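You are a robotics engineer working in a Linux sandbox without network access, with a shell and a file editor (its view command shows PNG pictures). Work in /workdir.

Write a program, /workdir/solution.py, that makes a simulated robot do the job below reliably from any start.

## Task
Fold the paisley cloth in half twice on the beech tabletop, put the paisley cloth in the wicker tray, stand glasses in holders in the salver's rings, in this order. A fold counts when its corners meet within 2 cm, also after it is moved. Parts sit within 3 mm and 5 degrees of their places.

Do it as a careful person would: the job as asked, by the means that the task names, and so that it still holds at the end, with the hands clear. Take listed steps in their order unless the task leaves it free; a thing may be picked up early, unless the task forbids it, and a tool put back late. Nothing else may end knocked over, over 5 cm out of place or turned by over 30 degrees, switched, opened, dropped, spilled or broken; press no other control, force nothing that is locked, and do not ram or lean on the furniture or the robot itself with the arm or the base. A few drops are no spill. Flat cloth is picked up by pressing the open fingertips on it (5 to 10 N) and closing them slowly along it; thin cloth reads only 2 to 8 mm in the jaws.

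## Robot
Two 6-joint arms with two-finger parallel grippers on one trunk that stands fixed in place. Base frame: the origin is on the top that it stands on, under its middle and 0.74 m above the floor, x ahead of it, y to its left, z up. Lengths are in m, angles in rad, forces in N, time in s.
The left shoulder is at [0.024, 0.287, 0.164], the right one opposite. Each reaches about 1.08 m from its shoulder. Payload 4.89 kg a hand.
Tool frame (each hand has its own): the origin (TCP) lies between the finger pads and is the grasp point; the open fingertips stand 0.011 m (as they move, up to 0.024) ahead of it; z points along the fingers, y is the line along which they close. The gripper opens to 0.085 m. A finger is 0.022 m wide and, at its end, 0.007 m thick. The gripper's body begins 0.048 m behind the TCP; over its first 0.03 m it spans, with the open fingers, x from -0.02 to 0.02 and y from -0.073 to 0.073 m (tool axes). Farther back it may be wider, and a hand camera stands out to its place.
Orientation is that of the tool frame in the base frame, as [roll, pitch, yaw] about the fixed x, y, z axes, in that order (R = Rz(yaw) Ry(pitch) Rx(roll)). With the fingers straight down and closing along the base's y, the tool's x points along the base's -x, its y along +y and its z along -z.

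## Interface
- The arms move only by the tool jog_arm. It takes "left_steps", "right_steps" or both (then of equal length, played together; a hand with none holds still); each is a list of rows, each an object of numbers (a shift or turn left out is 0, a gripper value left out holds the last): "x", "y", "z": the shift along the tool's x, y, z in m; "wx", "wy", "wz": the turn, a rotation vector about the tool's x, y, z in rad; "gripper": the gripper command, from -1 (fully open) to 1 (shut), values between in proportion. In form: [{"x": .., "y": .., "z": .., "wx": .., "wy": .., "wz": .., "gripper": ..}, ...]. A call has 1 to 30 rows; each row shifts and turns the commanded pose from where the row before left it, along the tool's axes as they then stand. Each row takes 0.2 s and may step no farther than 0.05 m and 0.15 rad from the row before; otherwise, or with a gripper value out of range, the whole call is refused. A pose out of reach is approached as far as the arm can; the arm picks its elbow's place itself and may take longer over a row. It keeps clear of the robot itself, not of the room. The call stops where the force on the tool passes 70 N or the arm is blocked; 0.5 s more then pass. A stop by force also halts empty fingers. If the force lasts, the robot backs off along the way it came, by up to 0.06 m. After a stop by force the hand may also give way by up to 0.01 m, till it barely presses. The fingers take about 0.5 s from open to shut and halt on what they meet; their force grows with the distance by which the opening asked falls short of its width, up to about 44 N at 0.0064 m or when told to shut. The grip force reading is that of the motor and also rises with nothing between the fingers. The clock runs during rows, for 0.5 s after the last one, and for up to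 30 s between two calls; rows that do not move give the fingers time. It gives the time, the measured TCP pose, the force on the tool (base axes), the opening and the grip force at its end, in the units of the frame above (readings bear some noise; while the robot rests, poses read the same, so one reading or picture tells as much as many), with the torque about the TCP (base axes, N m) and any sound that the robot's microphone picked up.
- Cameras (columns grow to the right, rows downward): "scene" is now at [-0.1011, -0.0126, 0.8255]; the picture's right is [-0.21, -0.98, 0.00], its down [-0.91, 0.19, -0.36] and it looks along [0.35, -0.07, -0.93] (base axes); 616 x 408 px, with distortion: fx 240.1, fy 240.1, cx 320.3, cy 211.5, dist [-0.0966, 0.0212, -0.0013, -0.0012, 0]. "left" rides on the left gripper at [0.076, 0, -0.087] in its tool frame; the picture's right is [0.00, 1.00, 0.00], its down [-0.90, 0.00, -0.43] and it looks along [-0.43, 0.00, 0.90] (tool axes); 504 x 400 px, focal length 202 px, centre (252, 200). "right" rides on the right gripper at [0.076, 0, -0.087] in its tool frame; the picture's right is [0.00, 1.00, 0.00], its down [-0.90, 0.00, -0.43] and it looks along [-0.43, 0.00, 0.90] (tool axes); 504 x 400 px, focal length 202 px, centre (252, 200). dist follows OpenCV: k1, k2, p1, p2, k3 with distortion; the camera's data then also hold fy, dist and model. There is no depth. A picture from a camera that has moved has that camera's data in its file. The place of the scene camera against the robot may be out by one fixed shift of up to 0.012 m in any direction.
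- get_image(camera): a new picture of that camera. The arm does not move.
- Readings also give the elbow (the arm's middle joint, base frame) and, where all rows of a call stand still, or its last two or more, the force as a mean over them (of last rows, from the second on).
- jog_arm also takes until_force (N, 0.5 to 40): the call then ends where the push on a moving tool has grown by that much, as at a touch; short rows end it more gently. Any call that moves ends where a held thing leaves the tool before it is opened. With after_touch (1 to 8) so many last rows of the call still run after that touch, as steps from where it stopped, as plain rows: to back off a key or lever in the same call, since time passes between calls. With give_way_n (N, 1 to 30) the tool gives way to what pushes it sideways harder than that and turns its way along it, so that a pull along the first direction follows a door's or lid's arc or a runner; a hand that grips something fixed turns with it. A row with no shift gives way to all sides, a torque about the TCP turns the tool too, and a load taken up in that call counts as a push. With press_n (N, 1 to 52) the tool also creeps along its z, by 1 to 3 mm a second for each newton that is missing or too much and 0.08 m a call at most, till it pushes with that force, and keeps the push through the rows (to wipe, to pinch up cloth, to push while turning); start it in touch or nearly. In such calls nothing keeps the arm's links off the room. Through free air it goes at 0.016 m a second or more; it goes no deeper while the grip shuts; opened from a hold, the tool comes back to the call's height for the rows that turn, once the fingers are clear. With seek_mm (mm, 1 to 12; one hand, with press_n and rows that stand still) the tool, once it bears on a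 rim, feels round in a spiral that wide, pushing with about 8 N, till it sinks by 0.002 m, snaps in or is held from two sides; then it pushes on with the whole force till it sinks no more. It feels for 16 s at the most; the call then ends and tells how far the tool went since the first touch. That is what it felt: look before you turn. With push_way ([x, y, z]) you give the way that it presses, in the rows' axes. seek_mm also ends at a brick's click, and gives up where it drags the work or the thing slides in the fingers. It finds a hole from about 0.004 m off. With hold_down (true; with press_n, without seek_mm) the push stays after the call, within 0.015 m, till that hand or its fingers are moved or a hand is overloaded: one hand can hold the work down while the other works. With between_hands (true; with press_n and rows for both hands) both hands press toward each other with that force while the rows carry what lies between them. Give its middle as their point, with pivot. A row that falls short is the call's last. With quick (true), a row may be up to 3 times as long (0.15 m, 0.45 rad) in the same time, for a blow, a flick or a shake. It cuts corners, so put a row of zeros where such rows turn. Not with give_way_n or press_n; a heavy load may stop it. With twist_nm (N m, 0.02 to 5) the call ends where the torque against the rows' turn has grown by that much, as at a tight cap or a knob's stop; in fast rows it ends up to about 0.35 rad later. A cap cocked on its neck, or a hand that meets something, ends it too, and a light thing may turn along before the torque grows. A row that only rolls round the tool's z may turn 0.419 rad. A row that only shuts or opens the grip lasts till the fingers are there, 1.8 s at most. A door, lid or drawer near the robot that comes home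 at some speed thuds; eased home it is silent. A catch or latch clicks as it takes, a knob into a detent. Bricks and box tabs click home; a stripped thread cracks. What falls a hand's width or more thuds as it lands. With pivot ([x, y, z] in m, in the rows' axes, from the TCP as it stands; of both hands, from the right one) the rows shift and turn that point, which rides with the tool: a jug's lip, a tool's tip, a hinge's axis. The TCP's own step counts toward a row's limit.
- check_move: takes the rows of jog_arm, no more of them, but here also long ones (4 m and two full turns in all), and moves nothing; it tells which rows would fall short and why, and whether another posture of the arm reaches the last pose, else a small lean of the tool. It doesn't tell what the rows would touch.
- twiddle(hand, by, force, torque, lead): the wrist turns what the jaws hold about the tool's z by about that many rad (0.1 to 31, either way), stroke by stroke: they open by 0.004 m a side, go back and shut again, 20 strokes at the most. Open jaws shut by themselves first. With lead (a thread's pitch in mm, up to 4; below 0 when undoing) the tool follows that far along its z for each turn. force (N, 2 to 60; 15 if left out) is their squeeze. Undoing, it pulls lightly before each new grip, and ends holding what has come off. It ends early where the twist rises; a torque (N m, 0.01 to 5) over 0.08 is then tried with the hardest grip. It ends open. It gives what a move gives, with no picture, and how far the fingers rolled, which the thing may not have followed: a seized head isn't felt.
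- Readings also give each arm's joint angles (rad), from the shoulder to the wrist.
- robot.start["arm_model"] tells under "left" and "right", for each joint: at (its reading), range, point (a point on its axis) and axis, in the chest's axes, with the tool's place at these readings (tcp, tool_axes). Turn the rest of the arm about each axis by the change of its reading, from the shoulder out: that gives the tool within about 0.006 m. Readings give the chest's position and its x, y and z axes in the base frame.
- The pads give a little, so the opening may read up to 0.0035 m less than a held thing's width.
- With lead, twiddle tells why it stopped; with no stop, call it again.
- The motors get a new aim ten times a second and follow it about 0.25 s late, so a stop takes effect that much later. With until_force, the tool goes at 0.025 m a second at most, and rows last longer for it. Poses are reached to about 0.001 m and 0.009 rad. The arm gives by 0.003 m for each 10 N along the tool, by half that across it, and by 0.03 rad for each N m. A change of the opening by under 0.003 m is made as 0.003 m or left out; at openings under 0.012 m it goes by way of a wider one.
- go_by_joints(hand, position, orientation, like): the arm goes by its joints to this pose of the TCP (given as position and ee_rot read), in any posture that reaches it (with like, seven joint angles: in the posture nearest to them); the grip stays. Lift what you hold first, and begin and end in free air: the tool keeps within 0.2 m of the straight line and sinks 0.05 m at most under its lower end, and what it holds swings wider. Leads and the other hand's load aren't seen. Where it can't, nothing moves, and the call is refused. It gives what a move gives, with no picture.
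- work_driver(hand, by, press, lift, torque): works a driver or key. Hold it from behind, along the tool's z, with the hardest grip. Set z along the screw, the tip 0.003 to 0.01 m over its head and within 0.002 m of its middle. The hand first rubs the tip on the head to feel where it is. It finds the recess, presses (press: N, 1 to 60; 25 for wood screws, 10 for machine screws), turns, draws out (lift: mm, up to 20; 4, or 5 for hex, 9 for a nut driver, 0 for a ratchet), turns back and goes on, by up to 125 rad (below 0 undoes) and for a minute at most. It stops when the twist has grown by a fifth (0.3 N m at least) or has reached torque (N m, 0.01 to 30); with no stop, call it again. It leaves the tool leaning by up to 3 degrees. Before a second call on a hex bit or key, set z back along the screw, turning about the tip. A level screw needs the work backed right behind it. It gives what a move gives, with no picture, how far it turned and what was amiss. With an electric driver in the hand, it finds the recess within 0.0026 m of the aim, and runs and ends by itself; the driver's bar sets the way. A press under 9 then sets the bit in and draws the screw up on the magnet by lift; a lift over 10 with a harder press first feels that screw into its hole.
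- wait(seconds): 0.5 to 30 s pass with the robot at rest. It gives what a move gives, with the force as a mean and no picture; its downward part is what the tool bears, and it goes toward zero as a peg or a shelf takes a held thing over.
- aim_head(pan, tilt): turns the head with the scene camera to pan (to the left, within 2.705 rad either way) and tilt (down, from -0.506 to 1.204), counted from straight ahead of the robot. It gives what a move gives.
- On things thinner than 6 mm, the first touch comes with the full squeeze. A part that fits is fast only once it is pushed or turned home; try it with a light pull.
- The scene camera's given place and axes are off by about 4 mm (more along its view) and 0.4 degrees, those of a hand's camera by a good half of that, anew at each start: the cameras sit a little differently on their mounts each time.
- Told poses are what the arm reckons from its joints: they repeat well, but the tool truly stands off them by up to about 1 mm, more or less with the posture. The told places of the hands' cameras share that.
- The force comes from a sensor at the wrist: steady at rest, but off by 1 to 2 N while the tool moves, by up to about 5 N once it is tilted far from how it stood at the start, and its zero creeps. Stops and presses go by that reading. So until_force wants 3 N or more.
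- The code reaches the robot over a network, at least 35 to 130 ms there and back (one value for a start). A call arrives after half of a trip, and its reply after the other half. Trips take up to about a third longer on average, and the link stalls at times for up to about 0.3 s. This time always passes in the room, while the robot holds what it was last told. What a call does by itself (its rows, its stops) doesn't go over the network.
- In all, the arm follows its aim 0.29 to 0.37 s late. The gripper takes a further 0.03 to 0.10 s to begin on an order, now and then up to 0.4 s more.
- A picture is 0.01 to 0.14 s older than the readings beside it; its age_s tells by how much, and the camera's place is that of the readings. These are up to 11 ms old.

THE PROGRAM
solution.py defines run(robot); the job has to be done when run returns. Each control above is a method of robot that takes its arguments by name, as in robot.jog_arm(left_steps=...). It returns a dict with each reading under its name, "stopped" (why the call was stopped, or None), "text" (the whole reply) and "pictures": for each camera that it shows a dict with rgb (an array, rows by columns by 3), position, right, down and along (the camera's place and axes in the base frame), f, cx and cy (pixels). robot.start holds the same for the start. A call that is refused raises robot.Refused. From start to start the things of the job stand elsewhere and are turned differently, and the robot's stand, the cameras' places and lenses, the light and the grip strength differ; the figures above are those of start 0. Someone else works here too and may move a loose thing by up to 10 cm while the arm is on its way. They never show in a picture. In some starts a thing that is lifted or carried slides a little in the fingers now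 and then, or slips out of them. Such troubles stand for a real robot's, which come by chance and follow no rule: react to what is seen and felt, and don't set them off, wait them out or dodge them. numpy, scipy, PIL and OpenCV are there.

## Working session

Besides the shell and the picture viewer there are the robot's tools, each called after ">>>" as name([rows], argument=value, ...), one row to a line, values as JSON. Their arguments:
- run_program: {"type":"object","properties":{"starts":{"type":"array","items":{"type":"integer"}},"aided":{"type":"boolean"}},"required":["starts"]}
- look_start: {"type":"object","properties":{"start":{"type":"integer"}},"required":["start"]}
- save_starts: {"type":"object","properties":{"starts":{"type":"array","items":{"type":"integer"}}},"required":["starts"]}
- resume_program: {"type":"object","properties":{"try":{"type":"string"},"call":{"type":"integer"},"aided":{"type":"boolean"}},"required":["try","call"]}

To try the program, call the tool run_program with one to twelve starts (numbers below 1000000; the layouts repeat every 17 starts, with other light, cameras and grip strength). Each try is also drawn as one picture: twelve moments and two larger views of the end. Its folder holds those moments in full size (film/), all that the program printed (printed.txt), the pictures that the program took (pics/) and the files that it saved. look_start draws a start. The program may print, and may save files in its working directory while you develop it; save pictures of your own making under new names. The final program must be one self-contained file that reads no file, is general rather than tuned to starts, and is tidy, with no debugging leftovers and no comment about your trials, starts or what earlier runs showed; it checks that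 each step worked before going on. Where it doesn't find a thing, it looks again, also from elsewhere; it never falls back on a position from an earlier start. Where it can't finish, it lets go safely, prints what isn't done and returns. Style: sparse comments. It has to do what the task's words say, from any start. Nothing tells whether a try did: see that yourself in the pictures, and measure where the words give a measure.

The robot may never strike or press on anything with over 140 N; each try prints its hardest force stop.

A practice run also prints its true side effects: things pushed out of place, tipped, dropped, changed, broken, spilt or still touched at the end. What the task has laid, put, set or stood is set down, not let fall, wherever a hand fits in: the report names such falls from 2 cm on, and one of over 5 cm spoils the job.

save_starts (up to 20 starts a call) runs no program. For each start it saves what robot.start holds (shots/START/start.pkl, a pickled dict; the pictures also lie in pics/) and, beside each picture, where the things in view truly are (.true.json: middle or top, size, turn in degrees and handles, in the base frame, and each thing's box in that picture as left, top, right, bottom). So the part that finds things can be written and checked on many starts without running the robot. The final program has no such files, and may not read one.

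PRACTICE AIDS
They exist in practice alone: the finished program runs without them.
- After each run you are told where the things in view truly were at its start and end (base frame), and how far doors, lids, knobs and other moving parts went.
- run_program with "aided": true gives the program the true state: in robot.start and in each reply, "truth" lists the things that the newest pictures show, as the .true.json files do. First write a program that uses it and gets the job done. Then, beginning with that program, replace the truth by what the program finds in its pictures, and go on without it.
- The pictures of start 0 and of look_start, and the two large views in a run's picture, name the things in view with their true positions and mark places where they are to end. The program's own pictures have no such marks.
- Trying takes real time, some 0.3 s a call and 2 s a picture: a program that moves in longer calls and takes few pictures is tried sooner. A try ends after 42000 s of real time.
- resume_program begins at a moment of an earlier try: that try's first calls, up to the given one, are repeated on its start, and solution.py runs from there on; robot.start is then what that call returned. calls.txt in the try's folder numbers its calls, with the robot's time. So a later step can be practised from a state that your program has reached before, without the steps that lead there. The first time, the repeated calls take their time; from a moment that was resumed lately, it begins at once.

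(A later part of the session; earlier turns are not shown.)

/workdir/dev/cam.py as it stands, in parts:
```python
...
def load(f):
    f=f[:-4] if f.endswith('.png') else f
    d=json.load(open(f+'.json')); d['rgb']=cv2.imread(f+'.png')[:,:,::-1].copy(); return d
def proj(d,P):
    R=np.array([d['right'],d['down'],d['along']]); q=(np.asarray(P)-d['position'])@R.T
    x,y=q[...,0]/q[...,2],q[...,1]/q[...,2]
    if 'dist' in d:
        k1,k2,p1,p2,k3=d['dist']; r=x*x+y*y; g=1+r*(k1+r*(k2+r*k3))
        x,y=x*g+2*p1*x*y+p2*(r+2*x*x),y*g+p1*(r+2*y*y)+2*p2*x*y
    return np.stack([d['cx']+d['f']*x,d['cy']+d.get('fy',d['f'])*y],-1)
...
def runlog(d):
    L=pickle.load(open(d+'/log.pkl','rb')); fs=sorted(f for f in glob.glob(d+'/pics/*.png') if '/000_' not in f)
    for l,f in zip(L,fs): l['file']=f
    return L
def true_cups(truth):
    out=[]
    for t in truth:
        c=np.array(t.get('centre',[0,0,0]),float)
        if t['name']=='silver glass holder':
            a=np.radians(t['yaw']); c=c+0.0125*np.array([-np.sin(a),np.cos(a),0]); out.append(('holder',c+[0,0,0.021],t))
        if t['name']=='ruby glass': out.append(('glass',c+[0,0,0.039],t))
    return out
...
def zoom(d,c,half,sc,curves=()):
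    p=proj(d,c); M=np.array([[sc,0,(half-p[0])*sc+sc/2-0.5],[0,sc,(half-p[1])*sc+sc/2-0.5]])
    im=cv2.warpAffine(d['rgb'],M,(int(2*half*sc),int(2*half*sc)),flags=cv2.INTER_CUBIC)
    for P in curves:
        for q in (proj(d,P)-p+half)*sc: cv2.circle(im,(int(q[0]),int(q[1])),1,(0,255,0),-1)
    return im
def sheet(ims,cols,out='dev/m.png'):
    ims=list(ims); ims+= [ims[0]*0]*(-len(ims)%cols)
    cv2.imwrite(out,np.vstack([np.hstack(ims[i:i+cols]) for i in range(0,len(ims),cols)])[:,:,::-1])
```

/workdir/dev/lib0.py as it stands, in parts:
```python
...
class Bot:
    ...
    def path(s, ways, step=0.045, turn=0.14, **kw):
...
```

```bash
cd /workdir && cat > dev/p0_head.py <<'E'
"""Fold the cloth twice, lay it in the tray, then stand the glasses in holders in the salver's rings."""
from dataclasses import dataclass, replace
from functools import cached_property

import cv2
import numpy as np
from scipy.spatial.transform import Rotation

X, Y, Z = np.eye(3)
HANDS = ('left', 'right')

CLOTH = (0.30, 0.40)
TRAY = (0.23, 0.28, 0.035)
RING_PITCH = 0.075
RING_FLOOR = 0.004
BOARD_TOP = 0.008
HOLDER_FLOOR = 0.008
RIM = 0.0228
HEIGHT = {'holder': 0.040, 'glass': 0.077}
FOOT = {'holder': 0.0235, 'glass': 0.0198}


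class Trouble(Exception):
    """A step did not work."""


# ---------------------------------------------------------------- geometry

def unit(v):
    v = np.asarray(v, float)
    return v / np.maximum(np.linalg.norm(v, axis=-1, keepdims=True), 1e-12)


def flat(p):
    return np.asarray(p, float) * [1, 1, 0]


def apart(p, q):
    return np.linalg.norm(flat(np.subtract(p, q)), axis=-1)


def heading(v):
    return np.arctan2(v[1], v[0])


def toward(angle):
    return np.stack([np.cos(angle), np.sin(angle), np.zeros_like(angle)], -1)


def turn(axis, angle):
    return Rotation.from_rotvec(unit(axis) * angle).as_matrix()


def swing(a, b):
    """The shortest rotation that takes direction a to direction b."""
    return Rotation.align_vectors([b], [a])[0].as_matrix()


def down(yaw, lean=0.0):
    """Fingers down with the camera toward yaw; the wrist leans that way by lean."""
    x = toward(yaw)
    return np.column_stack([x, np.cross(x, Z), -Z]) @ turn(Y, -lean)


def grid(*ranges):
    return np.stack(np.meshgrid(*ranges, indexing='ij'), -1).reshape(-1, len(ranges))


def span(middle, reach, step):
    return middle + np.arange(-reach, reach + step / 2, step)


def chain(points):
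    return np.stack([points[..., :-1, :], points[..., 1:, :]], -2)


def circle(radius, count):
    return radius * toward(np.linspace(0, 2 * np.pi, count + 1))

E
cat > dev/p1_see.py <<'E'

# ---------------------------------------------------------------- pictures

class View:
    """A picture in which points of the room can be looked up."""

    def __init__(self, picture, shift=(0, 0, 0), hand=None):
        self.picture = picture
        self.axes = np.array([picture[k] for k in ('right', 'down', 'along')], float)
        self.origin = np.array(picture['position']) + np.asarray(shift) @ self.axes
        self.rgb = np.asarray(picture['rgb'], np.float32)
        self.clear = self.past_fingers(*hand) if hand else np.ones(self.rgb.shape[:2], np.float32)

    def past_fingers(self, tcp, axes, opening):
        p = self.picture
        row, col = np.indices(self.rgb.shape[:2]) + 0.5
        rays = np.dstack([(col - p['cx']) / p['f'], (row - p['cy']) / p['f'], np.ones_like(col)]) @ self.axes @ axes
        eye = (np.array(p['position']) - tcp) @ axes
        hidden = np.zeros(col.shape, bool)
        for face in (0.013, 0.0, -0.013):
            hit = eye + rays * ((face - eye[0]) / np.minimum(rays[..., :1], -1e-6))
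            gap = opening / 2 - 0.003 - 0.6 * np.maximum(-0.025 - hit[..., 2], 0)
            hidden |= (hit[..., 2] < fingertip(opening) + 0.004) & (abs(hit[..., 1]) > gap) | (hit[..., 2] < -0.042)
        return np.float32(~hidden)

    def pixels(self, points):
        p = self.picture
        q = (points - self.origin) @ self.axes.T
        depth = np.maximum(q[..., 2], 1e-3)
        x, y = np.clip(q[..., 0] / depth, -2, 2), np.clip(q[..., 1] / depth, -2, 2)
        if 'dist' in p:
            k1, k2, p1, p2, k3 = p['dist']
            r = x * x + y * y
            g = 1 + r * (k1 + r * (k2 + r * k3))
            x, y = x * g + 2 * p1 * x * y + p2 * (r + 2 * x * x), y * g + p1 * (r + 2 * y * y) + 2 * p2 * x * y
        return np.stack([p['cx'] + p['f'] * x, p['cy'] + p.get('fy', p['f']) * y], -1).astype(np.float32) - 0.5

    def at(self, image, points):
        return cv2.remap(image, self.pixels(points), None, cv2.INTER_LINEAR)

    @cached_property
    def edges(self):
        """Edge direction as a doubled angle, fading out with contrast, and where the room shows."""
        smooth = cv2.GaussianBlur(np.log(self.rgb + 25), None, 0.7)
        gx, gy = (cv2.Sobel(smooth, -1, *order, scale=1 / 8) for order in ((1, 0), (0, 1)))
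        tensor = np.dstack([(gy * gy - gx * gx).mean(2), -2 * (gx * gy).mean(2), (gx * gx + gy * gy).mean(2)])
        tensor = cv2.GaussianBlur(tensor, None, 0.8)
        strength = tensor[..., 2:] + 1e-9
        field = tensor[..., :2] / (strength + 0.04 * np.sqrt(strength))
        return np.dstack([field * self.clear[..., None], self.clear]).astype(np.float32)

    @cached_property
    def ruby(self):
        r, g, b = cv2.split(cv2.GaussianBlur(np.log(self.rgb + 8), None, 1.0))
        return np.clip((r + b - 2 * g - 0.05) / 0.15, 0, 1) * np.clip((r - b) / 0.1, 0, 1) * self.clear

    def agreement(self, strokes):
        """How well an edge runs along each stroke, and whether that stroke is in sight."""
        ends = self.pixels(strokes)
        dx, dy = np.moveaxis(ends[..., 1, :] - ends[..., 0, :], -1, 0)
        cos, sin, seen = np.moveaxis(cv2.remap(self.edges, ends.mean(-2), None, cv2.INTER_LINEAR), -1, 0)
        return (cos * (dx * dx - dy * dy) + 2 * sin * dx * dy) / (dx * dx + dy * dy + 1e-9), seen


def fingertip(opening):
    return np.interp(opening, [0, 0.02, 0.04, 0.06, 0.085], [0.0245, 0.0242, 0.0228, 0.019, 0.011])


def match(views, model, poses):
    """Share of a model's outline that the views confirm, for each pose."""
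    scores = []
    for part in np.array_split(poses, len(poses) // 4000 + 1):
        total = seen = whole = 0
        for view in views:
            strokes, weight = model(part, view.origin)
            agree, shown = view.agreement(strokes)
            weight = np.broadcast_to(weight, agree.shape)
            total, seen, whole = total + (weight * agree).sum(1), seen + (weight * shown).sum(1), whole + weight.sum(1)
        scores.append(total / np.maximum(seen, 0.7 * whole))
    return np.concatenate(scores)


def refine(score, pose, spread, rounds=14):
    """Cross-entropy search for the best pose near a guess."""
    noise = np.random.default_rng(0).normal(size=(rounds, 240, len(pose)))
    pose, spread = np.array(pose, float), np.array(spread, float)
    shape = np.eye(len(pose))
    for step in noise:
        offsets = step @ np.linalg.cholesky(shape).T
        best = offsets[np.argsort(-score(pose + offsets * spread))[:24]]
        pose = pose + best.mean(0) * spread
        shape = 0.3 * shape + 0.7 * best.T @ best / len(best)
    return pose, float(score(pose[None])[0])


def peaks(poses, scores, count, spacing):
    found = []
    for _ in range(count):
        k = np.argmax(scores)
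        found.append(poses[k])
        scores = np.where(apart(poses[:, :3], poses[k, :3]) < spacing, -9, scores)
    return found


def rigid(strokes):
    """Model of a thing that stands level; its pose is x, y, z, yaw."""
    def model(poses, eye):
        x = toward(poses[:, 3])
        axes = np.stack([x, np.cross(Z, x), np.broadcast_to(Z, x.shape)], 1)
        placed = strokes.reshape(-1, 3) @ axes + poses[:, None, :3]
        return placed.reshape(len(poses), -1, 2, 3), 1.0
    return model


def oval(a, b, power, count):
    angle = np.linspace(0, 2 * np.pi, count + 1)
    ray = toward(angle)
    return ray * [a, b, 0] / (abs(ray) ** power).sum(1, keepdims=True) ** (1 / power)


def ring_row(radius, z, count):
    return np.concatenate([chain(circle(radius, count) + [k * RING_PITCH, 0, z]) for k in (-1, 0, 1)])


SALVER_ROUGH = rigid(ring_row(0.027, 0.008, 12))
SALVER = rigid(np.concatenate([ring_row(0.0282, 0.0085, 32), ring_row(0.0245, 0.006, 32),
                               chain(oval(0.118, 0.052, 2.8, 60) + 0.010 * Z)]))


def cup_model(kind):
    """Model of a holder or glass; its pose is the middle of its rim and the direction of its axis."""
    rim, steps = circle(RIM, 24), np.linspace(0.1, 1, 6)[:, None]
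    arc = np.linspace(-1, 1, 8)[:, None]
    foot_radius, height = FOOT[kind], HEIGHT[kind]

    def model(poses, eye):
        top, axis = poses[:, None, :3], unit(poses[:, None, 3:6])
        sight = eye - top
        across = sight - axis * (sight * axis).sum(-1, keepdims=True)
        distance = np.linalg.norm(across, axis=-1, keepdims=True) + 1e-9
        x = across / distance
        y = np.cross(axis, x)
        graze = np.arccos(np.minimum(RIM / distance, 1))
        parts = [top + rim[:, :1] * x + rim[:, 1:2] * y,
                 top - height * axis + foot_radius * (np.cos(graze * arc) * x + np.sin(graze * arc) * y)]
        radius = RIM + 0.0005 + (foot_radius - RIM - 0.0005) * steps
        parts += [top - height * steps * axis + radius * (np.cos(graze) * x + side * np.sin(graze) * y) for side in (1, -1)]
        strokes = np.concatenate([chain(part) for part in parts], 1)
        wall = np.clip(distance[..., 0] / RIM - 1.2, 0, 0.7)
        return strokes, np.where(np.arange(strokes.shape[1]) < len(rim) - 1, 1.0, wall)
    return model


CUP = {kind: cup_model(kind) for kind in HEIGHT}
E
cat > dev/tl.py <<'E'
import sys,time; sys.path.insert(0,'/workdir/dev')
import cam
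from cam import load,runlog,true_cups,zoom,sheet,proj
for f in ('p0_head','p1_see'): exec(open(f'/workdir/dev/{f}.py').read())
def mkview(l,shift=(0,0,0)):
    d=load(l['file']); return View(d,shift,None if l['cam']=='scene' else (*l['pose'],l['w']))
def truth(l,name): return [t for t in l['truth'] if t['name']==name]
E
cat > dev/t1.py <<'E'
from tl import *
import pickle
SH={}
for s in (0,1,2,4,8,10,11,12,13):
    L={l['tag']:l for l in runlog(f'runs/012_start{s}')}
    t=truth(L['scene'],'tea salver')[0]; T=np.r_[t['centre'][:2],0,np.radians(t['yaw'])]
    A=[];b=[];sc=[]
    for i in range(4):
        v=mkview(L[f'cal{i}'])
        p,q=refine(lambda P:match([v],SALVER,P),T,[.002,.002,.002,.02]); sc.append(q)
        A.append(np.c_[np.eye(3)[:,:2],-v.axes.T]); b.append(p[:3])
    A=np.vstack(A);b=np.concatenate(b); x=np.linalg.lstsq(A,b,rcond=None)[0]
    SH[s]=x[2:]
    print(s,np.round(sc,2),'err',np.round(1000*(x[:2]-T[:2]),1),'shift',np.round(1000*x[2:],1),'res',np.round(1000*(A@x-b),1))
pickle.dump(SH,open('dev/sh012.pkl','wb'))
E
time python3 dev/t1.py
```

```text
0 [0.72 0.7  0.66 0.68] err [-0.5 -1.1] shift [-1.4  0.  -2.3] res [ 0.3  0.1 -1.2 -0.  -1.4 -0.3  1.2  1.9  1.4 -1.6 -0.6  0.1]
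1 [0.73 0.72 0.58 0.66] err [-0.9  1.5] shift [ 0.6  1.5 -2.5] res [ 0.5  0.9 -0.  -1.1 -0.8  1.4  0.8  0.2 -2.9 -0.2 -0.3  1.6]
2 [0.68 0.67 0.61 0.66] err [-0.7  1.8] shift [-0.3 -0.3 -1.5] res [-0.   0.4  1.5 -0.1  0.1  0.2 -0.4 -0.4 -2.   0.6 -0.1  0.3]
4 [0.77 0.76 0.65 0.72] err [1.5 0.1] shift [0.5 0.5 4.2] res [ 0.5  0.3 -1.8 -0.3 -0.3  0.3  0.2  0.7  0.6 -0.4 -0.6  0.8]
8 [0.76 0.74 0.66 0.71] err [ 0.5 -0.2] shift [2.6 0.  3.4] res [ 0.3  0.3 -0.9 -0.5 -0.7  0.6  0.9  0.6  0.2 -0.7 -0.2  0.2]
10 [0.71 0.66 0.66 0.73] err [-0.3  2.5] shift [1.7 2.4 3.5] res [ 0.1  0.   1.2 -0.1  0.4  1.1 -0.3 -0.4 -2.9  0.3  0.   0.6]
11 [0.73 0.72 0.64 0.67] err [-1.5  0.6] shift [1.8 0.5 2.7] res [-0.   0.5  1.   0.1  0.2  1.  -0.8 -0.2 -5.   0.7 -0.4  3. ]
12 [0.72 0.73 0.64 0.68] err [1.4 0. ] shift [-1.4 -0.1  2.8] res [-0.1  0.3  0.4 -0.1 -0.   0.7 -0.2 -0.3 -2.3  0.4 -0.   1.3]
13 [0.71 0.64 0.64 0.69] err [ 1.6 -0. ] shift [1.3 0.6 1.7] res [ 0.1 -0.2  0.2 -0.2  0.5  0.5 -0.1 -0.5 -2.1  0.1  0.2  1.4]
real	0m13.477s
user	0m13.094s
sys	0m0.404s
```

```bash
cd /workdir && cat > dev/t2.py <<'E'
from tl import *
ims=[]
for s in (10,11):
    L={l['tag']:l for l in runlog(f'runs/012_start{s}')}
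    t=truth(L['scene'],'tea salver')[0]; T=np.r_[t['centre'][:2],0,np.radians(t['yaw'])]
    for i in (1,2,3):
        v=mkview(L[f'cal{i}'])
        p,q=refine(lambda P:match([v],SALVER,P),T,[.002,.002,.002,.02])
        print(np.round(1000*(p-T),1))
        ims.append(zoom(v.picture,p[:3],90,3.5,[SALVER(p[None],None)[0][0,:,0]]))
sheet(ims,3)
E
python3 dev/t2.py
```

```text
[-4.   3.5  1.1 -6.8]
[  1.1   6.9   5.  -17.8]
[  3.4   1.8   1.5 -17.9]
[-4.   0.3  1.3 -2.3]
[-1.1  3.2  7.2  5.1]
[ 0.1  1.6 -0.7 -1.2]
```

View /workdir/dev/m.png

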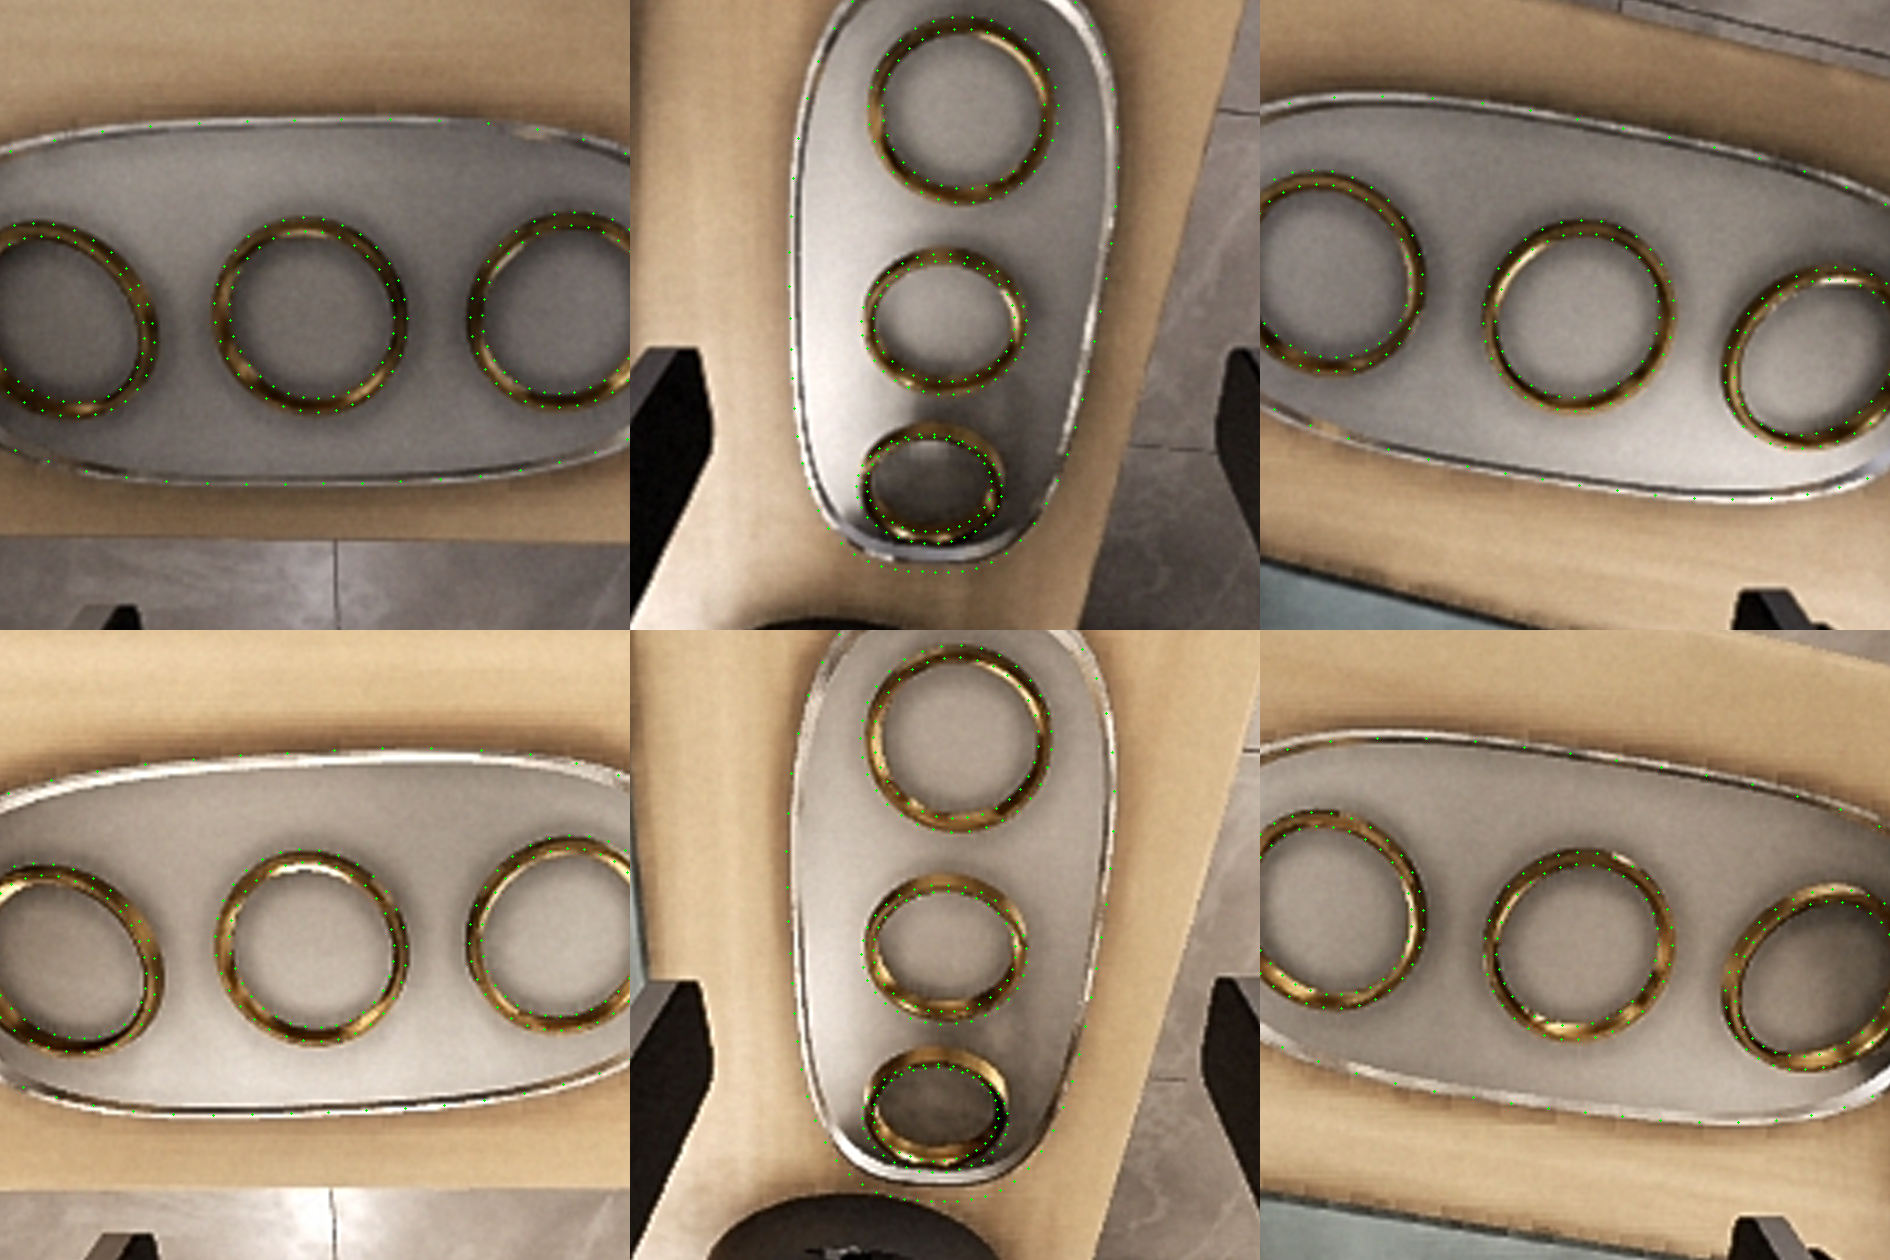

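```bash
cd /workdir && cat > dev/t3.py <<'E'
from tl import *
import pickle
def salv(ro,ri,zt,zi,zf,a,b,pw,zo,wo=1.0):
    ray=circle(1.0,24); base=rigid(ring_row(1.0,0,24)); cen=rigid(ring_row(0.0,0,24)); out=rigid(chain(oval(a,b,pw,48)+zo*Z))
    def model(P,eye):
        c=cen(P,eye)[0]; n=base(P,eye)[0]-c
        near=((eye-c-0.026*n)*n).sum(-1,keepdims=True).mean(-2,keepdims=True)>0
        s=np.concatenate([c+ro*n+np.where(near,zf,zt)*Z,c+ri*n+np.where(near,zi,zf)*Z,out(P,eye)[0]],1)
        return s,np.r_[np.ones(144),np.full(48,wo)]
    return model
D=[]
for s in (0,1,2,4,8,10,11,12,13):
    L={l['tag']:l for l in runlog(f'runs/012_start{s}')}
    t=truth(L['scene'],'tea salver')[0]; T=np.r_[t['centre'][:2],0,np.radians(t['yaw'])]
    D.append((s,T,[mkview(L[f'cal{i}']) for i in range(4)]))
th=np.array([.0283,.0245,.011,.009,.004,.117,.052,2.8,.010])
for it in range(3):
    M=salv(*th,wo=0.5); fits=[]; SH={}
    for s,T,vs in D:
        A=[];b=[];sc=[]
        for v in vs:
            p,q=refine(lambda P:match([v],M,P),T,[.002,.002,.002,.02],10); sc.append(q); fits.append((v,p))
            A.append(np.c_[np.eye(3)[:,:2],-v.axes.T]); b.append(p[:3])
        A=np.vstack(A);b=np.concatenate(b); x=np.linalg.lstsq(A,b,rcond=None)[0]; SH[s]=x[2:]
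        if it in(0,2): print(s,np.round(sc,2),'err',np.round(1000*(x[:2]-T[:2]),1),'shift',np.round(1000*x[2:],1),'res',np.round(1000*(A@x-b),1))
    from scipy.optimize import minimize
    sc=np.array([.001,.001,.001,.001,1e-9,.001,.001,.1,.001])
    r=minimize(lambda d:-np.mean([match([v],salv(*(th+d*sc)),p[None])[0] for v,p in fits]),np.zeros(9),method='Powell',options=dict(maxiter=2,xtol=.03),bounds=[(-2,2)]*9)
    th=th+r.x*sc; print(th,r.fun)
pickle.dump(SH,open('dev/sh012.pkl','wb'))
E
time python3 dev/t3.py
```

```text
0 [0.74 0.72 0.71 0.72] err [ 0.9 -0.7] shift [-1.3  0.8 -1.8] res [ 0.3 -0.1 -0.3  0.1  0.4  0.8 -0.5  0.1 -1.5  0.1 -0.4  1.1]
1 [0.74 0.74 0.62 0.68] err [-0.3  1.4] shift [ 0.3  2.3 -3.9] res [-0.1  0.8  0.5 -0.1 -0.5 -0.2 -0.3  0.1 -1.3  0.6 -0.4  1. ]
2 [0.69 0.7  0.64 0.68] err [-0.4  1.6] shift [-0.4  0.1 -1.7] res [ 0.1 -0.   0.6  0.2  0.6  0.8 -0.8 -0.3 -2.4  0.5 -0.3  1. ]
4 [0.77 0.77 0.7  0.73] err [2.  0.4] shift [0.7 0.6 3.6] res [-0.2  0.1  0.5  0.3 -0.2 -0.9 -0.2  0.3 -0.1  0.1 -0.2  0.4]
8 [0.76 0.77 0.71 0.73] err [1.2 0.3] shift [2.7 0.6 3. ] res [ 0.4  0.1 -0.6 -0.1  0.2  0.3 -0.3  0.2  0.  -0.1 -0.5  0.3]
10 [0.71 0.68 0.68 0.74] err [-0.1  2.4] shift [1.4 2.4 3.3] res [-0.  -0.   0.7  0.2  0.6  0.2 -0.7 -0.5 -1.9  0.6 -0.1  1. ]
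11 [0.74 0.73 0.68 0.7 ] err [-1.2  0.6] shift [1.7 1.  0.9] res [-0.3  0.2  0.4  0.4  0.  -0.5 -0.7 -0.1 -1.3  0.6 -0.2  1.4]
12 [0.72 0.74 0.67 0.7 ] err [1.6 0. ] shift [-1.6  0.2  2.1] res [-0.   0.1 -0.4  0.1  0.2  0.2 -0.3 -0.2 -0.8  0.3 -0.1  1. ]
13 [0.72 0.67 0.66 0.72] err [ 2.  -0.1] shift [0.7 1.  0.9] res [-0.1 -0.   0.5  0.3  0.4 -0.3 -0.6 -0.3 -1.2  0.5 -0.   1. ]
[0.0286 0.0241 0.0113 0.0079 0.004  0.1187 0.0523 2.9608 0.0083] -0.7180938091754735
[0.0287 0.0241 0.0114 0.0078 0.004  0.1192 0.0524 3.0446 0.0078] -0.7210890374352694
0 [0.74 0.74 0.71 0.73] err [ 0.9 -0.7] shift [-1.3  0.9 -2.9] res [ 0.1 -0.2  0.1  0.2  0.3  1.  -0.4  0.  -1.7  0.1 -0.2  0.6]
1 [0.75 0.75 0.64 0.7 ] err [-0.3  1.2] shift [ 0.4  2.3 -4.5] res [ 0.2  0.8 -0.3 -0.4 -0.2  0.6 -0.4 -0.1 -1.7  0.6 -0.5  1.3]
2 [0.7  0.71 0.64 0.7 ] err [-0.7  1.4] shift [-0.4  0.2 -2.9] res [ 0.2  0.  -0.1  0.1  0.3  0.4 -0.5 -0.  -1.6  0.2 -0.3  1.3]
4 [0.78 0.78 0.71 0.74] err [1.9 0.2] shift [0.7 0.7 2.8] res [ 0.   0.1 -0.   0.1  0.1 -0.1 -0.3  0.1 -0.7  0.2 -0.2  0.8]
8 [0.77 0.78 0.72 0.74] err [1.  0.1] shift [2.7 0.7 2. ] res [ 0.2  0.1 -0.6  0.   0.2  0.  -0.3  0.  -0.5  0.1 -0.3  1.1]
10 [0.72 0.7  0.68 0.75] err [-0.4  2.3] shift [1.5 2.5 2.2] res [ 0.1 -0.   0.7  0.1  0.5  0.2 -0.6 -0.2 -1.8  0.3 -0.2  0.9]
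11 [0.75 0.75 0.7  0.71] err [-1.4  0.3] shift [ 1.7  1.  -0.3] res [ 0.   0.2 -0.4  0.2  0.1 -0.1 -0.6  0.1 -1.   0.3 -0.4  1.5]
12 [0.74 0.75 0.69 0.72] err [ 1.6 -0.3] shift [-1.5  0.3  0.5] res [-0.1 -0.   0.1  0.1  0.1  0.6 -0.2 -0.1 -1.1  0.2  0.   0.5]
13 [0.72 0.68 0.66 0.73] err [ 1.8 -0.3] shift [ 0.8  1.  -0.2] res [-0.1 -0.   0.4  0.2  0.2 -0.4 -0.3 -0.1 -1.1  0.2 -0.   1.1]
[0.0287 0.0241 0.0115 0.0078 0.004  0.1193 0.0524 3.0762 0.0077] -0.721599575230225
real	0m29.528s
user	0m29.022s
sys	0m0.620s
```

```bash
cd /workdir && python3 - <<'E'
s=open('dev/p1_see.py').read()
a=s.index('SALVER_ROUGH =');b=s.index('def cup_model')
s=s[:a]+'''RING_ROW = rigid(ring_row(0.027, 0.008, 12))
RING_MIDDLES, RING_SPOKES = rigid(ring_row(0, 0, 24)), rigid(ring_row(1, 0, 24))
SALVER_RIM = rigid(chain(oval(0.119, 0.0524, 3.0, 36) + 0.008 * Z))


def salver_model(poses, eye):
    """A ring shows the foot of its wall on one side and the top on the other."""
    middle = RING_MIDDLES(poses, eye)[0]
    spoke = RING_SPOKES(poses, eye)[0] - middle
    near = ((eye - middle) * spoke).sum(-1, keepdims=True).mean(-2, keepdims=True) > 0.026
    outer = middle + 0.0286 * spoke + np.where(near, RING_FLOOR, 0.0113) * Z
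    inner = middle + 0.0242 * spoke + np.where(near, 0.008, RING_FLOOR) * Z
    return np.concatenate([outer, inner, SALVER_RIM(poses, eye)[0]], 1), 1.0


'''+s[b:]
s+='''

@dataclass
class Cup:
    kind: str
    top: np.ndarray
    axis: np.ndarray
    score: float
    handle: np.ndarray = None

    @property
    def foot(self):
        return self.top - HEIGHT[self.kind] * self.axis

    @property
    def middle(self):
        return (self.top + self.foot) / 2

    @property
    def tilt(self):
        return np.degrees(np.arccos(np.clip(self.axis[2], -1, 1)))


def cup_score(views, kind, poses):
    body = poses[:, None, :3] - unit(poses[:, None, 3:6]) * np.linspace(0, 0.5, 4)[:, None] * HEIGHT[kind]
    seen = sum(view.at(view.clear, body).sum(1) for view in views)
    ruby = sum(view.at(view.ruby, body).sum(1) for view in views) / np.maximum(seen, 1)
    return match(views, CUP[kind], poses) - 0.4 * (1 - ruby if kind == 'glass' else ruby)


def fit_cup(views, kind, top, axis, shift=0.003, rock=0.1):
    """Refine a cup's pose; shift may differ by direction."""
    sides = np.linalg.svd(axis[None])[2][1:]

    def poses(x):
        return np.c_[x[:, :3] - (axis - unit(axis + x[:, 3:] @ sides)) * 0, unit(axis + x[:, 3:] @ sides)]
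    best, score = refine(lambda x: cup_score(views, kind, poses(x)), np.r_[top, 0, 0], np.r_[np.ones(3) * shift, rock, rock])
    pose = poses(best[None])[0]
    return Cup(kind, pose[:3], pose[3:], score)


def find_cups(views, kind, middle, reach, lying=False):
    places = grid(span(middle[0], reach, 0.003), span(middle[1], reach, 0.003), [HEIGHT[kind] + 0.006])
    poses = np.c_[places, np.broadcast_to(Z, places.shape)]
    if lying:
        places = grid(span(middle[0], reach, 0.004), span(middle[1], reach, 0.004), [0.023])
        if kind == 'glass':
            places = places[np.max([view.at(view.ruby, places[:, None][:32000])[:, 0] for view in views], 0) > 0.7]
        axes = np.tile(toward(np.radians(np.arange(0, 360, 12))), (len(places), 1))
        poses = np.c_[np.repeat(places, 30, 0) + axes * HEIGHT[kind] / 2, axes]
    found = []
    for view in views if len(poses) else ():
        for pose in peaks(poses, cup_score([view], kind, poses), 5, 0.03):
            found.append(fit_cup(views, kind, pose[:3], pose[3:]))
    return found


def distinct(cups, least):
    kept = []
    for cup in sorted(cups, key=lambda c: -c.score):
        if cup.score > least and all(apart(cup.middle, other.middle) > 0.035 for other in kept):
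            kept.append(cup)
    return kept
'''
open('dev/p1_see.py','w').write(s)
E
cat > dev/t4.py <<'E'
from tl import *
import pickle
SH=pickle.load(open('dev/sh012.pkl','rb'))
for s in map(int,sys.argv[1:]):
    L={l['tag']:l for l in runlog(f'runs/012_start{s}')}
    vs=[mkview(L[t],SH[s]) for t in('over0','over1')]
    T=true_cups(L['scene']['truth']); M=np.mean([x[1] for x in T],0); t0=time.time()
    c=find_cups(vs,'holder',M,0.2)+find_cups(vs,'glass',M,0.2)+find_cups(vs,'glass',M,0.2,True)
    print(s,round(time.time()-t0,1))
    for x in distinct(c,0.15):
        k,p,t=min(T,key=lambda y:apart(y[1],x.middle))
        print('  ',x.kind[0],'%.2f'%x.score,np.round(1000*(x.top-p)).astype(int),'z%.0f'%(1000*x.top[2]),'tilt %.0f'%x.tilt,'hd %.0f'%np.degrees(heading(x.axis)),'|',k[0],t['tilt'])
E
(python3 dev/t4.py 0 1 2 4 8 > /tmp/a.txt &  python3 dev/t4.py 10 11 12 13 > /tmp/b.txt; wait); cat /tmp/a.txt /tmp/b.txt
```

```text
0 6.3
   h 0.80 [ -3  -6 -19] z31 tilt 22 hd 49 | h 0
   h 0.77 [  0  -3 -11] z39 tilt 9 hd 57 | h 0
   h 0.77 [ 117 -108  -21] z29 tilt 35 hd 92 | h 0
   g 0.76 [ 2 -1  3] z89 tilt 1 hd 34 | g 0
   h 0.75 [ 114 -113  -22] z28 tilt 30 hd 106 | h 0
   g 0.75 [ 2 -2  6] z92 tilt 18 hd -17 | g 0
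   g 0.72 [ 1 -3  7] z93 tilt 1 hd -42 | g 0
   h 0.70 [  46 -124   -5] z43 tilt 28 hd 125 | h 18
1 6.0
   h 0.76 [ 115 -100  -15] z35 tilt 32 hd 113 | h 0
   h 0.75 [122 -96 -17] z33 tilt 32 hd 101 | h 0
   h 0.74 [ 106 -101   -6] z44 tilt 30 hd 135 | h 0
   g 0.74 [ 0  1 -1] z85 tilt 1 hd -162 | g 0
   g 0.73 [1 0 2] z88 tilt 17 hd -28 | g 0
   h 0.72 [-3  1  0] z50 tilt 11 hd -153 | h 0
   h 0.70 [-2  2  4] z54 tilt 3 hd 111 | h 0
   g 0.68 [1 2 4] z90 tilt 2 hd 32 | g 0
   h 0.64 [-1  1 -7] z43 tilt 19 hd 50 | h 0
2 6.0
   h 0.79 [ -2  -1 -14] z36 tilt 19 hd 50 | h 0
   g 0.75 [1 1 4] z90 tilt 2 hd 13 | g 0
   h 0.74 [ 101 -104  -19] z31 tilt 31 hd 113 | h 0
   h 0.74 [  97 -107  -15] z35 tilt 31 hd 102 | h 0
   h 0.73 [  90 -111   -8] z42 tilt 28 hd 127 | h 0
   h 0.73 [ 1  1 -6] z44 tilt 7 hd 62 | h 0
   g 0.71 [1 0 7] z93 tilt 2 hd -6 | g 0
   g 0.70 [-1 -1  4] z90 tilt 1 hd -55 | g 0
   h 0.67 [ 1  2 -6] z44 tilt 2 hd 16 | h 0
   g 0.37 [ -29   21 -106] z-20 tilt 93 hd 85 | g 0
4 6.0
   h 0.80 [ 104 -116  -18] z32 tilt 33 hd 109 | h 0
   h 0.78 [ 108 -109  -20] z30 tilt 39 hd 90 | h 0
   g 0.76 [ 3 -1  6] z92 tilt 17 hd -28 | g 0
   h 0.75 [  99 -122  -11] z39 tilt 27 hd 167 | h 0
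   h 0.74 [0 1 0] z50 tilt 13 hd -138 | h 0
   g 0.73 [ 1 -1  4] z90 tilt 1 hd -35 | g 0
   h 0.73 [1 2 1] z51 tilt 5 hd 59 | h 0
   g 0.73 [4 0 7] z93 tilt 2 hd 14 | g 0
8 4.8
   h 0.77 [121 -86 -15] z35 tilt 32 hd 121 | h 0
   h 0.77 [127 -80 -20] z30 tilt 39 hd 98 | h 0
   g 0.76 [ 3 -1  8] z94 tilt 1 hd -16 | g 0
   h 0.75 [-1 -1 -9] z41 tilt 10 hd 58 | h 0
   g 0.74 [4 0 5] z91 tilt 2 hd 12 | g 0
   h 0.73 [  72 -116  -10] z36 tilt 30 hd 128 | h 19
   g 0.65 [  4 -18 -49] z11 tilt 102 hd -45 | g 86
   h 0.61 [-1 -1 -7] z43 tilt 4 hd -82 | h 0
10 6.3
   h 0.80 [ -4   0 -16] z34 tilt 22 hd 43 | h 0
   h 0.80 [ 0  3 -3] z47 tilt 7 hd 43 | h 0
   g 0.76 [-3  1 -3] z83 tilt 0 hd -88 | g 0
   g 0.75 [-2  3 -6] z80 tilt 19 hd -22 | g 0
   h 0.73 [ 126 -107  -24] z26 tilt 32 hd 100 | h 0
   h 0.72 [ 115 -100  -16] z34 tilt 31 hd 100 | h 0
   h 0.71 [  37 -102   -7] z41 tilt 28 hd 130 | h 16
   g 0.47 [  7 -17 -27] z33 tilt 87 hd 132 | g 87
   g 0.38 [ 10  38 -50] z10 tilt 85 hd 136 | g 87
   g 0.35 [-16 -31  18] z78 tilt 18 hd -85 | g 87
11 6.1
   h 0.79 [ 114 -106  -33] z17 tilt 30 hd 115 | h 0
   h 0.77 [115 -95 -17] z33 tilt 33 hd 91 | h 0
   h 0.77 [-2  1 -5] z45 tilt 9 hd 44 | h 0
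   h 0.74 [  44 -118   -4] z40 tilt 26 hd 127 | h 15
   g 0.74 [ 0 -1  3] z89 tilt 2 hd 12 | g 0
   g 0.73 [-1  0  3] z89 tilt 0 hd -23 | g 0
   h 0.64 [-4 -1 -6] z44 tilt 9 hd -141 | h 0
   g 0.43 [ -2 -12 -52] z9 tilt 81 hd -58 | g 86
   g 0.35 [-20 -27  39] z100 tilt 9 hd -87 | g 86
12 5.4
   h 0.78 [119 -74 -23] z27 tilt 30 hd 90 | h 0
   h 0.77 [118 -80 -20] z30 tilt 32 hd 127 | h 0
   h 0.76 [114 -87 -12] z38 tilt 28 hd 139 | h 0
   h 0.73 [-1  0 -2] z48 tilt 12 hd -165 | h 0
   g 0.72 [ 3 -2  3] z89 tilt 17 hd -29 | g 0
   h 0.72 [0 1 0] z50 tilt 4 hd 57 | h 0
   g 0.68 [ 2 -1  2] z88 tilt 1 hd -70 | g 0
   h 0.67 [  0  -1 -12] z38 tilt 20 hd 51 | h 0
   g 0.41 [-31 -22 -38] z23 tilt 99 hd -140 | g 86
   g 0.29 [-24 -30 -68] z18 tilt 92 hd -69 | g 0
13 4.1
   h 0.79 [  0  -2 -13] z37 tilt 20 hd 51 | h 0
   g 0.74 [4 0 5] z91 tilt 2 hd 16 | g 0
   h 0.74 [ 2 -1 -5] z45 tilt 5 hd 65 | h 0
   h 0.74 [139 -81 -17] z33 tilt 33 hd 100 | h 0
   g 0.74 [ 3 -1  5] z91 tilt 17 hd -30 | g 0
   h 0.73 [ 2  0 -3] z47 tilt 12 hd -141 | h 0
   h 0.69 [129 -83  -5] z45 tilt 20 hd 147 | h 0
   g 0.68 [1 0 1] z87 tilt 1 hd -175 | g 0
```

```bash
cd /workdir && python3 - <<'E'
s=open('dev/p1_see.py').read()
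a=s.index('def match(');b=s.index('def refine')
s=s[:a]+'''def match(views, model, poses):
    """How far the views confirm a model's outline, for each pose: 0 is chance, 1 a perfect drawing."""
    scores = []
    for part in np.array_split(poses, len(poses) // 4000 + 1):
        total = sight = 0
        for view in views:
            strokes, weight = model(part, view.origin)
            agree, shown = view.agreement(strokes)
            total = total + (weight * (agree - 0.15 * shown)).mean(1)
            sight = sight + shown.mean(1)
        scores.append(total / np.maximum(sight, 0.75))
    return np.concatenate(scores)


'''+s[b:]
s=s.replace("wall = np.clip(distance[..., 0] / RIM - 1.2, 0, 0.7)","wall = np.clip(distance[..., 0] / RIM - 1.2, 0, 1.2)").replace("< len(rim) - 1, 1.0, wall)","< len(rim) - 1, 1.4, wall)")
a=s.index('def cup_score(');b=s.index('def distinct')
s=s[:a]+'''def cup_score(views, kind, poses):
    body = poses[:, None, :3] - unit(poses[:, None, 3:6]) * np.linspace(0, 0.5, 4)[:, None] * HEIGHT[kind]
    seen = sum(view.at(view.clear, body).sum(1) for view in views)
    ruby = sum(view.at(view.ruby, body).sum(1) for view in views) / np.maximum(seen, 1)
    return match(views, CUP[kind], poses) - 0.4 * (1 - ruby if kind == 'glass' else ruby)


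def resting_score(views, kind, poses):
    """A cup that is not held has its lowest point near the table."""
    rise = poses[:, 5]
    slant = np.sqrt(np.maximum(1 - rise ** 2, 0))
    lowest = poses[:, 2] - np.maximum(HEIGHT[kind] * rise + FOOT[kind] * slant, RIM * slant)
    highest = np.where(rise > 0.99, RING_FLOOR + HOLDER_FLOOR, 0.004)
    return cup_score(views, kind, poses) - 30 * np.maximum(np.maximum(-lowest, lowest - highest) - 0.001, 0)


def fit_cup(views, kind, top, axis):
    sides = np.linalg.svd(axis[None])[2][1:]

    def fit(start, rock):
        def poses(x):
            return np.c_[x[:, :3], unit(axis + x[:, 3:] @ sides)]
        best, score = refine(lambda x: resting_score(views, kind, poses(x)), np.r_[start, 0, 0], [0.003] * 3 + [rock] * 2)
        return Cup(kind, best[:3], poses(best[None])[0, 3:], score)
    straight = fit(top, 0)
    rocked = fit(straight.top, 0.18)
    return rocked if axis[2] < 0.99 or rocked.score > straight.score + 0.05 else straight


def find_cups(views, kind, middle, reach, lying=False):
    places = grid(span(middle[0], reach, 0.003), span(middle[1], reach, 0.003), [HEIGHT[kind] + 0.006])
    poses = np.c_[places, np.broadcast_to(Z, places.shape)]
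    if lying:
        places = grid(span(middle[0], reach, 0.004), span(middle[1], reach, 0.004), [0.023])
        if kind == 'glass':
            places = places[np.max([view.at(view.ruby, places[:, None][:32000])[:, 0] for view in views], 0) > 0.7]
        axes = np.tile(toward(np.radians(np.arange(0, 360, 12))), (len(places), 1))
        poses = np.c_[np.repeat(places, 30, 0) + axes * HEIGHT[kind] / 2, axes]
    if not len(poses):
        return []
    return [fit_cup(views, kind, pose[:3], pose[3:]) for pose in peaks(poses, cup_score(views, kind, poses), 7, 0.02)]


'''+s[b:]
open('dev/p1_see.py','w').write(s)
E
cat > dev/t4.py <<'E'
from tl import *
import pickle
SH=pickle.load(open('dev/sh012.pkl','rb'))
for s in map(int,sys.argv[2:]):
    L={l['tag']:l for l in runlog(f'runs/012_start{s}')}
    vs=[mkview(L[t],SH[s]) for t in sys.argv[1].split(',')]
    T=true_cups(L['scene']['truth']); M=np.mean([x[1] for x in T],0); t0=time.time()
    c=find_cups(vs,'holder',M,0.2)+find_cups(vs,'glass',M,0.2)+find_cups(vs,'glass',M,0.2,True)
    print(s,round(time.time()-t0,1),end=' ')
    for x in distinct(c,0.12):
        k,p,t=min(T,key=lambda y:apart(y[1],x.middle))
        print(f"{x.kind[0]}{x.score:.2f}({','.join(map(str,np.round(1000*(x.top-p)).astype(int)))})"+(f"t{x.tilt:.0f}/{t['tilt']}" if x.tilt+t['tilt']>0 else ''),end=' ')
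    print()
E
for v in over0,over1 over0,over1,cal2; do (python3 dev/t4.py $v 0 1 2 4 8 > /tmp/a.txt &  python3 dev/t4.py $v 10 11 12 13 > /tmp/b.txt; wait); cat /tmp/a.txt /tmp/b.txt; done
```

```text
0 7.1 g0.81(1,-1,1)t1/0 h0.78(113,-100,-5)t30/0 g0.75(0,-2,2) h0.74(1,-4,-7)t11/0 g0.74(1,-2,4) h0.73(109,-106,-5)t28/0 h0.72(0,-3,-6)t16/0 h0.70(5,3,-4)t19/18 h0.69(44,-125,-1)t35/18 h0.56(-145,112,-39)t35/0 g0.25(-17,-32,-58)t93/0 
1 8.0 h0.76(111,-97,-5)t28/0 g0.76(0,1,-1) h0.75(105,-102,-4)t28/0 h0.75(118,-91,-5)t29/0 g0.69(0,0,3) h0.69(-1,1,-4)t5/0 g0.69(0,1,2) h0.68(-1,-3,-8)t7/0 h0.58(-102,155,-40)t34/0 h0.56(-2,0,-5)t14/0 g0.13(29,107,-64)t94/0 
2 7.2 g0.77(0,1,3) h0.74(-1,-1,-7)t13/0 h0.74(92,-104,-5)t28/0 h0.74(99,-98,-5)t26/0 h0.74(88,-111,-5)t26/0 g0.72(-1,0,3) h0.70(0,0,-7)t10/0 g0.68(0,0,4) h0.68(2,3,-6)t5/0 h0.59(-154,110,-40)t35/0 g0.35(25,114,-62)t106/0 g0.20(-28,21,-59)t92/0 g0.17(-163,145,-2)t11/0 
4 7.7 h0.81(99,-111,-5)t28/0 h0.79(96,-120,-5)t26/0 h0.78(104,-105,-5)t27/0 g0.76(1,0,1) g0.74(2,0,4) g0.72(2,-1,4) h0.71(2,2,-7)t4/0 h0.70(1,-2,-9)t5/0 h0.64(1,-2,-6)t14/0 h0.62(-151,112,-40)t35/0 g0.22(-16,-29,-58)t94/0 
8 8.1 g0.77(2,-1,4) g0.77(2,-1,1)t1/0 h0.76(123,-77,-5)t24/0 h0.76(116,-82,-5)t27/0 h0.76(68,-114,0)t29/19 h0.70(-1,-2,-7)t7/0 h0.70(5,4,-2)t16/19 h0.64(-102,159,-40)t34/0 g0.63(4,-22,-39)t101/86 h0.56(-2,-2,-10) 
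10 7.0 h0.82(0,0,-8)t7/0 g0.80(-3,2,-3) h0.76(-1,1,-6)t16/0 g0.75(-1,3,0) h0.72(122,-98,-5)t29/0 h0.71(36,-103,-3)t19/16 h0.70(-13,-149,-3)t28/16 h0.61(5,5,-4)t16/16 g0.52(9,34,-32)t91/87 g0.39(9,-15,-31)t87/87 g0.31(-12,-7,22)t4/87 g0.28(38,6,-33)t96/87 g0.23(34,34,-38)t92/87 
11 6.5 h0.77(113,-90,-5)t27/0 h0.77(104,-94,-5)t26/0 g0.77(-3,-2,-1) h0.77(42,-116,1)t26/15 h0.76(-2,-1,-7)t13/0 g0.76(-1,0,3) h0.66(1,4,-1)t11/15 h0.61(-5,-2,-10) g0.61(19,-9,-37)t103/86 h0.60(-107,160,-40)t36/0 g0.25(-19,-23,31)t7/86 
12 7.3 h0.78(110,-87,-5)t28/0 h0.76(114,-66,-5)t23/0 h0.75(111,-77,-5)t25/0 g0.72(2,-1,2) h0.69(1,1,-6)t5/0 h0.69(-1,-2,-5)t7/0 g0.69(0,-1,-1) h0.61(0,-2,-7)t13/0 g0.43(-5,-17,26)t8/86 
13 7.6 g0.76(2,-1,4) h0.74(2,-2,-6)t13/0 h0.73(2,-3,-8)t6/0 h0.71(80,-129,-5)t29/0 h0.71(3,-1,-4)t9/0 h0.70(129,-83,-5)t19/0 g0.69(1,-1,3) g0.67(2,-1,4) h0.60(90,-126,-3)t33/0 h0.47(-59,107,-40)t34/0 g0.39(21,108,-60)t107/0 
0 10.9 g0.81(1,-1,1)t1/0 g0.75(0,-2,3) g0.74(1,-2,4) h0.72(5,3,-3)t19/18 h0.72(0,-3,-6)t16/0 h0.69(0,-3,-6)t4/0 h0.56(-145,112,-39)t35/0 h0.52(107,-106,-5)t31/0 h0.48(41,-125,3)t37/18 g0.25(-17,-32,-58)t93/0 
1 10.1 g0.73(0,0,2) g0.70(1,0,4) g0.69(0,1,2) h0.61(-2,-2,-6)t6/0 h0.60(-1,2,-3)t5/0 h0.58(-102,155,-40)t34/0 h0.56(-2,0,-5)t14/0 h0.53(119,-93,-5)t28/0 h0.51(111,-97,-5)t28/0 h0.49(103,-103,0)t34/0 g0.13(29,107,-64)t94/0 
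2 11.3 g0.77(0,1,3) h0.74(-1,-1,-7)t13/0 g0.72(-1,0,4) g0.68(0,0,4) h0.65(0,0,-1)t6/0 h0.60(1,2,-2)t6/0 h0.52(91,-104,-4)t28/0 h0.50(86,-108,-1)t32/0 h0.46(98,-99,-4)t29/0 g0.35(25,114,-62)t106/0 g0.20(-28,21,-59)t92/0 g0.17(-163,145,-2)t11/0 
4 10.7 g0.76(1,0,4) g0.74(2,0,4) g0.72(2,0,4) h0.64(1,-2,-6)t14/0 h0.64(2,2,-3)t4/0 h0.62(-151,112,-40)t35/0 h0.59(1,0,-3)t5/0 h0.53(99,-111,-5)t29/0 h0.52(96,-121,-5)t27/0 g0.22(-16,-29,-58)t94/0 
8 10.8 g0.77(2,-1,1)t1/0 g0.77(2,-1,4) h0.70(5,4,-1)t16/19 h0.67(-1,-2,-7)t8/0 h0.64(-102,159,-40)t34/0 g0.63(4,-22,-39)t101/86 h0.56(-2,-2,-10) h0.54(116,-82,-5)t28/0 h0.52(123,-78,-5)t24/0 h0.49(67,-117,3)t33/19 
10 9.7 g0.80(-3,2,-3) h0.78(0,0,-1)t7/0 h0.76(-1,1,-6)t16/0 g0.75(0,3,2) h0.65(4,5,-3)t15/16 g0.52(9,34,-32)t91/87 h0.50(-15,-149,-2)t28/16 h0.49(32,-102,0)t39/16 g0.38(2,-21,-34)t95/87 g0.36(33,7,-33)t87/87 
11 10.3 g0.77(-3,-2,-1) g0.75(-1,-1,3) h0.71(-1,-1,-1)t13/0 h0.67(1,3,0)t14/15 h0.61(-5,-2,-10) g0.61(19,-9,-37)t103/86 h0.60(-107,160,-40)t36/0 h0.53(102,-93,-4)t28/0 h0.49(114,-93,-5)t26/0 h0.49(42,-116,2)t28/15 g0.25(-19,-23,31)t7/86 
12 10.5 g0.71(2,-1,3) g0.69(0,-1,-1) h0.65(-1,-2,-6)t7/0 h0.61(0,-2,-7)t13/0 h0.58(1,0,-4)t5/0 h0.50(107,-87,1)t34/0 h0.49(112,-77,-5)t25/0 h0.47(115,-68,-5)t23/0 g0.43(-5,-17,26)t8/86 
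13 10.7 g0.76(2,-1,4) h0.72(2,-2,-6)t17/0 g0.68(1,-1,4) g0.67(2,-1,4) h0.65(2,-2,-1)t4/0 h0.60(2,-1,0) h0.52(80,-129,-4)t30/0 h0.48(72,-136,-2)t37/0 h0.47(-59,107,-40)t34/0 g0.39(21,108,-60)t107/0 g0.21(-29,25,-64)t95/0 
```

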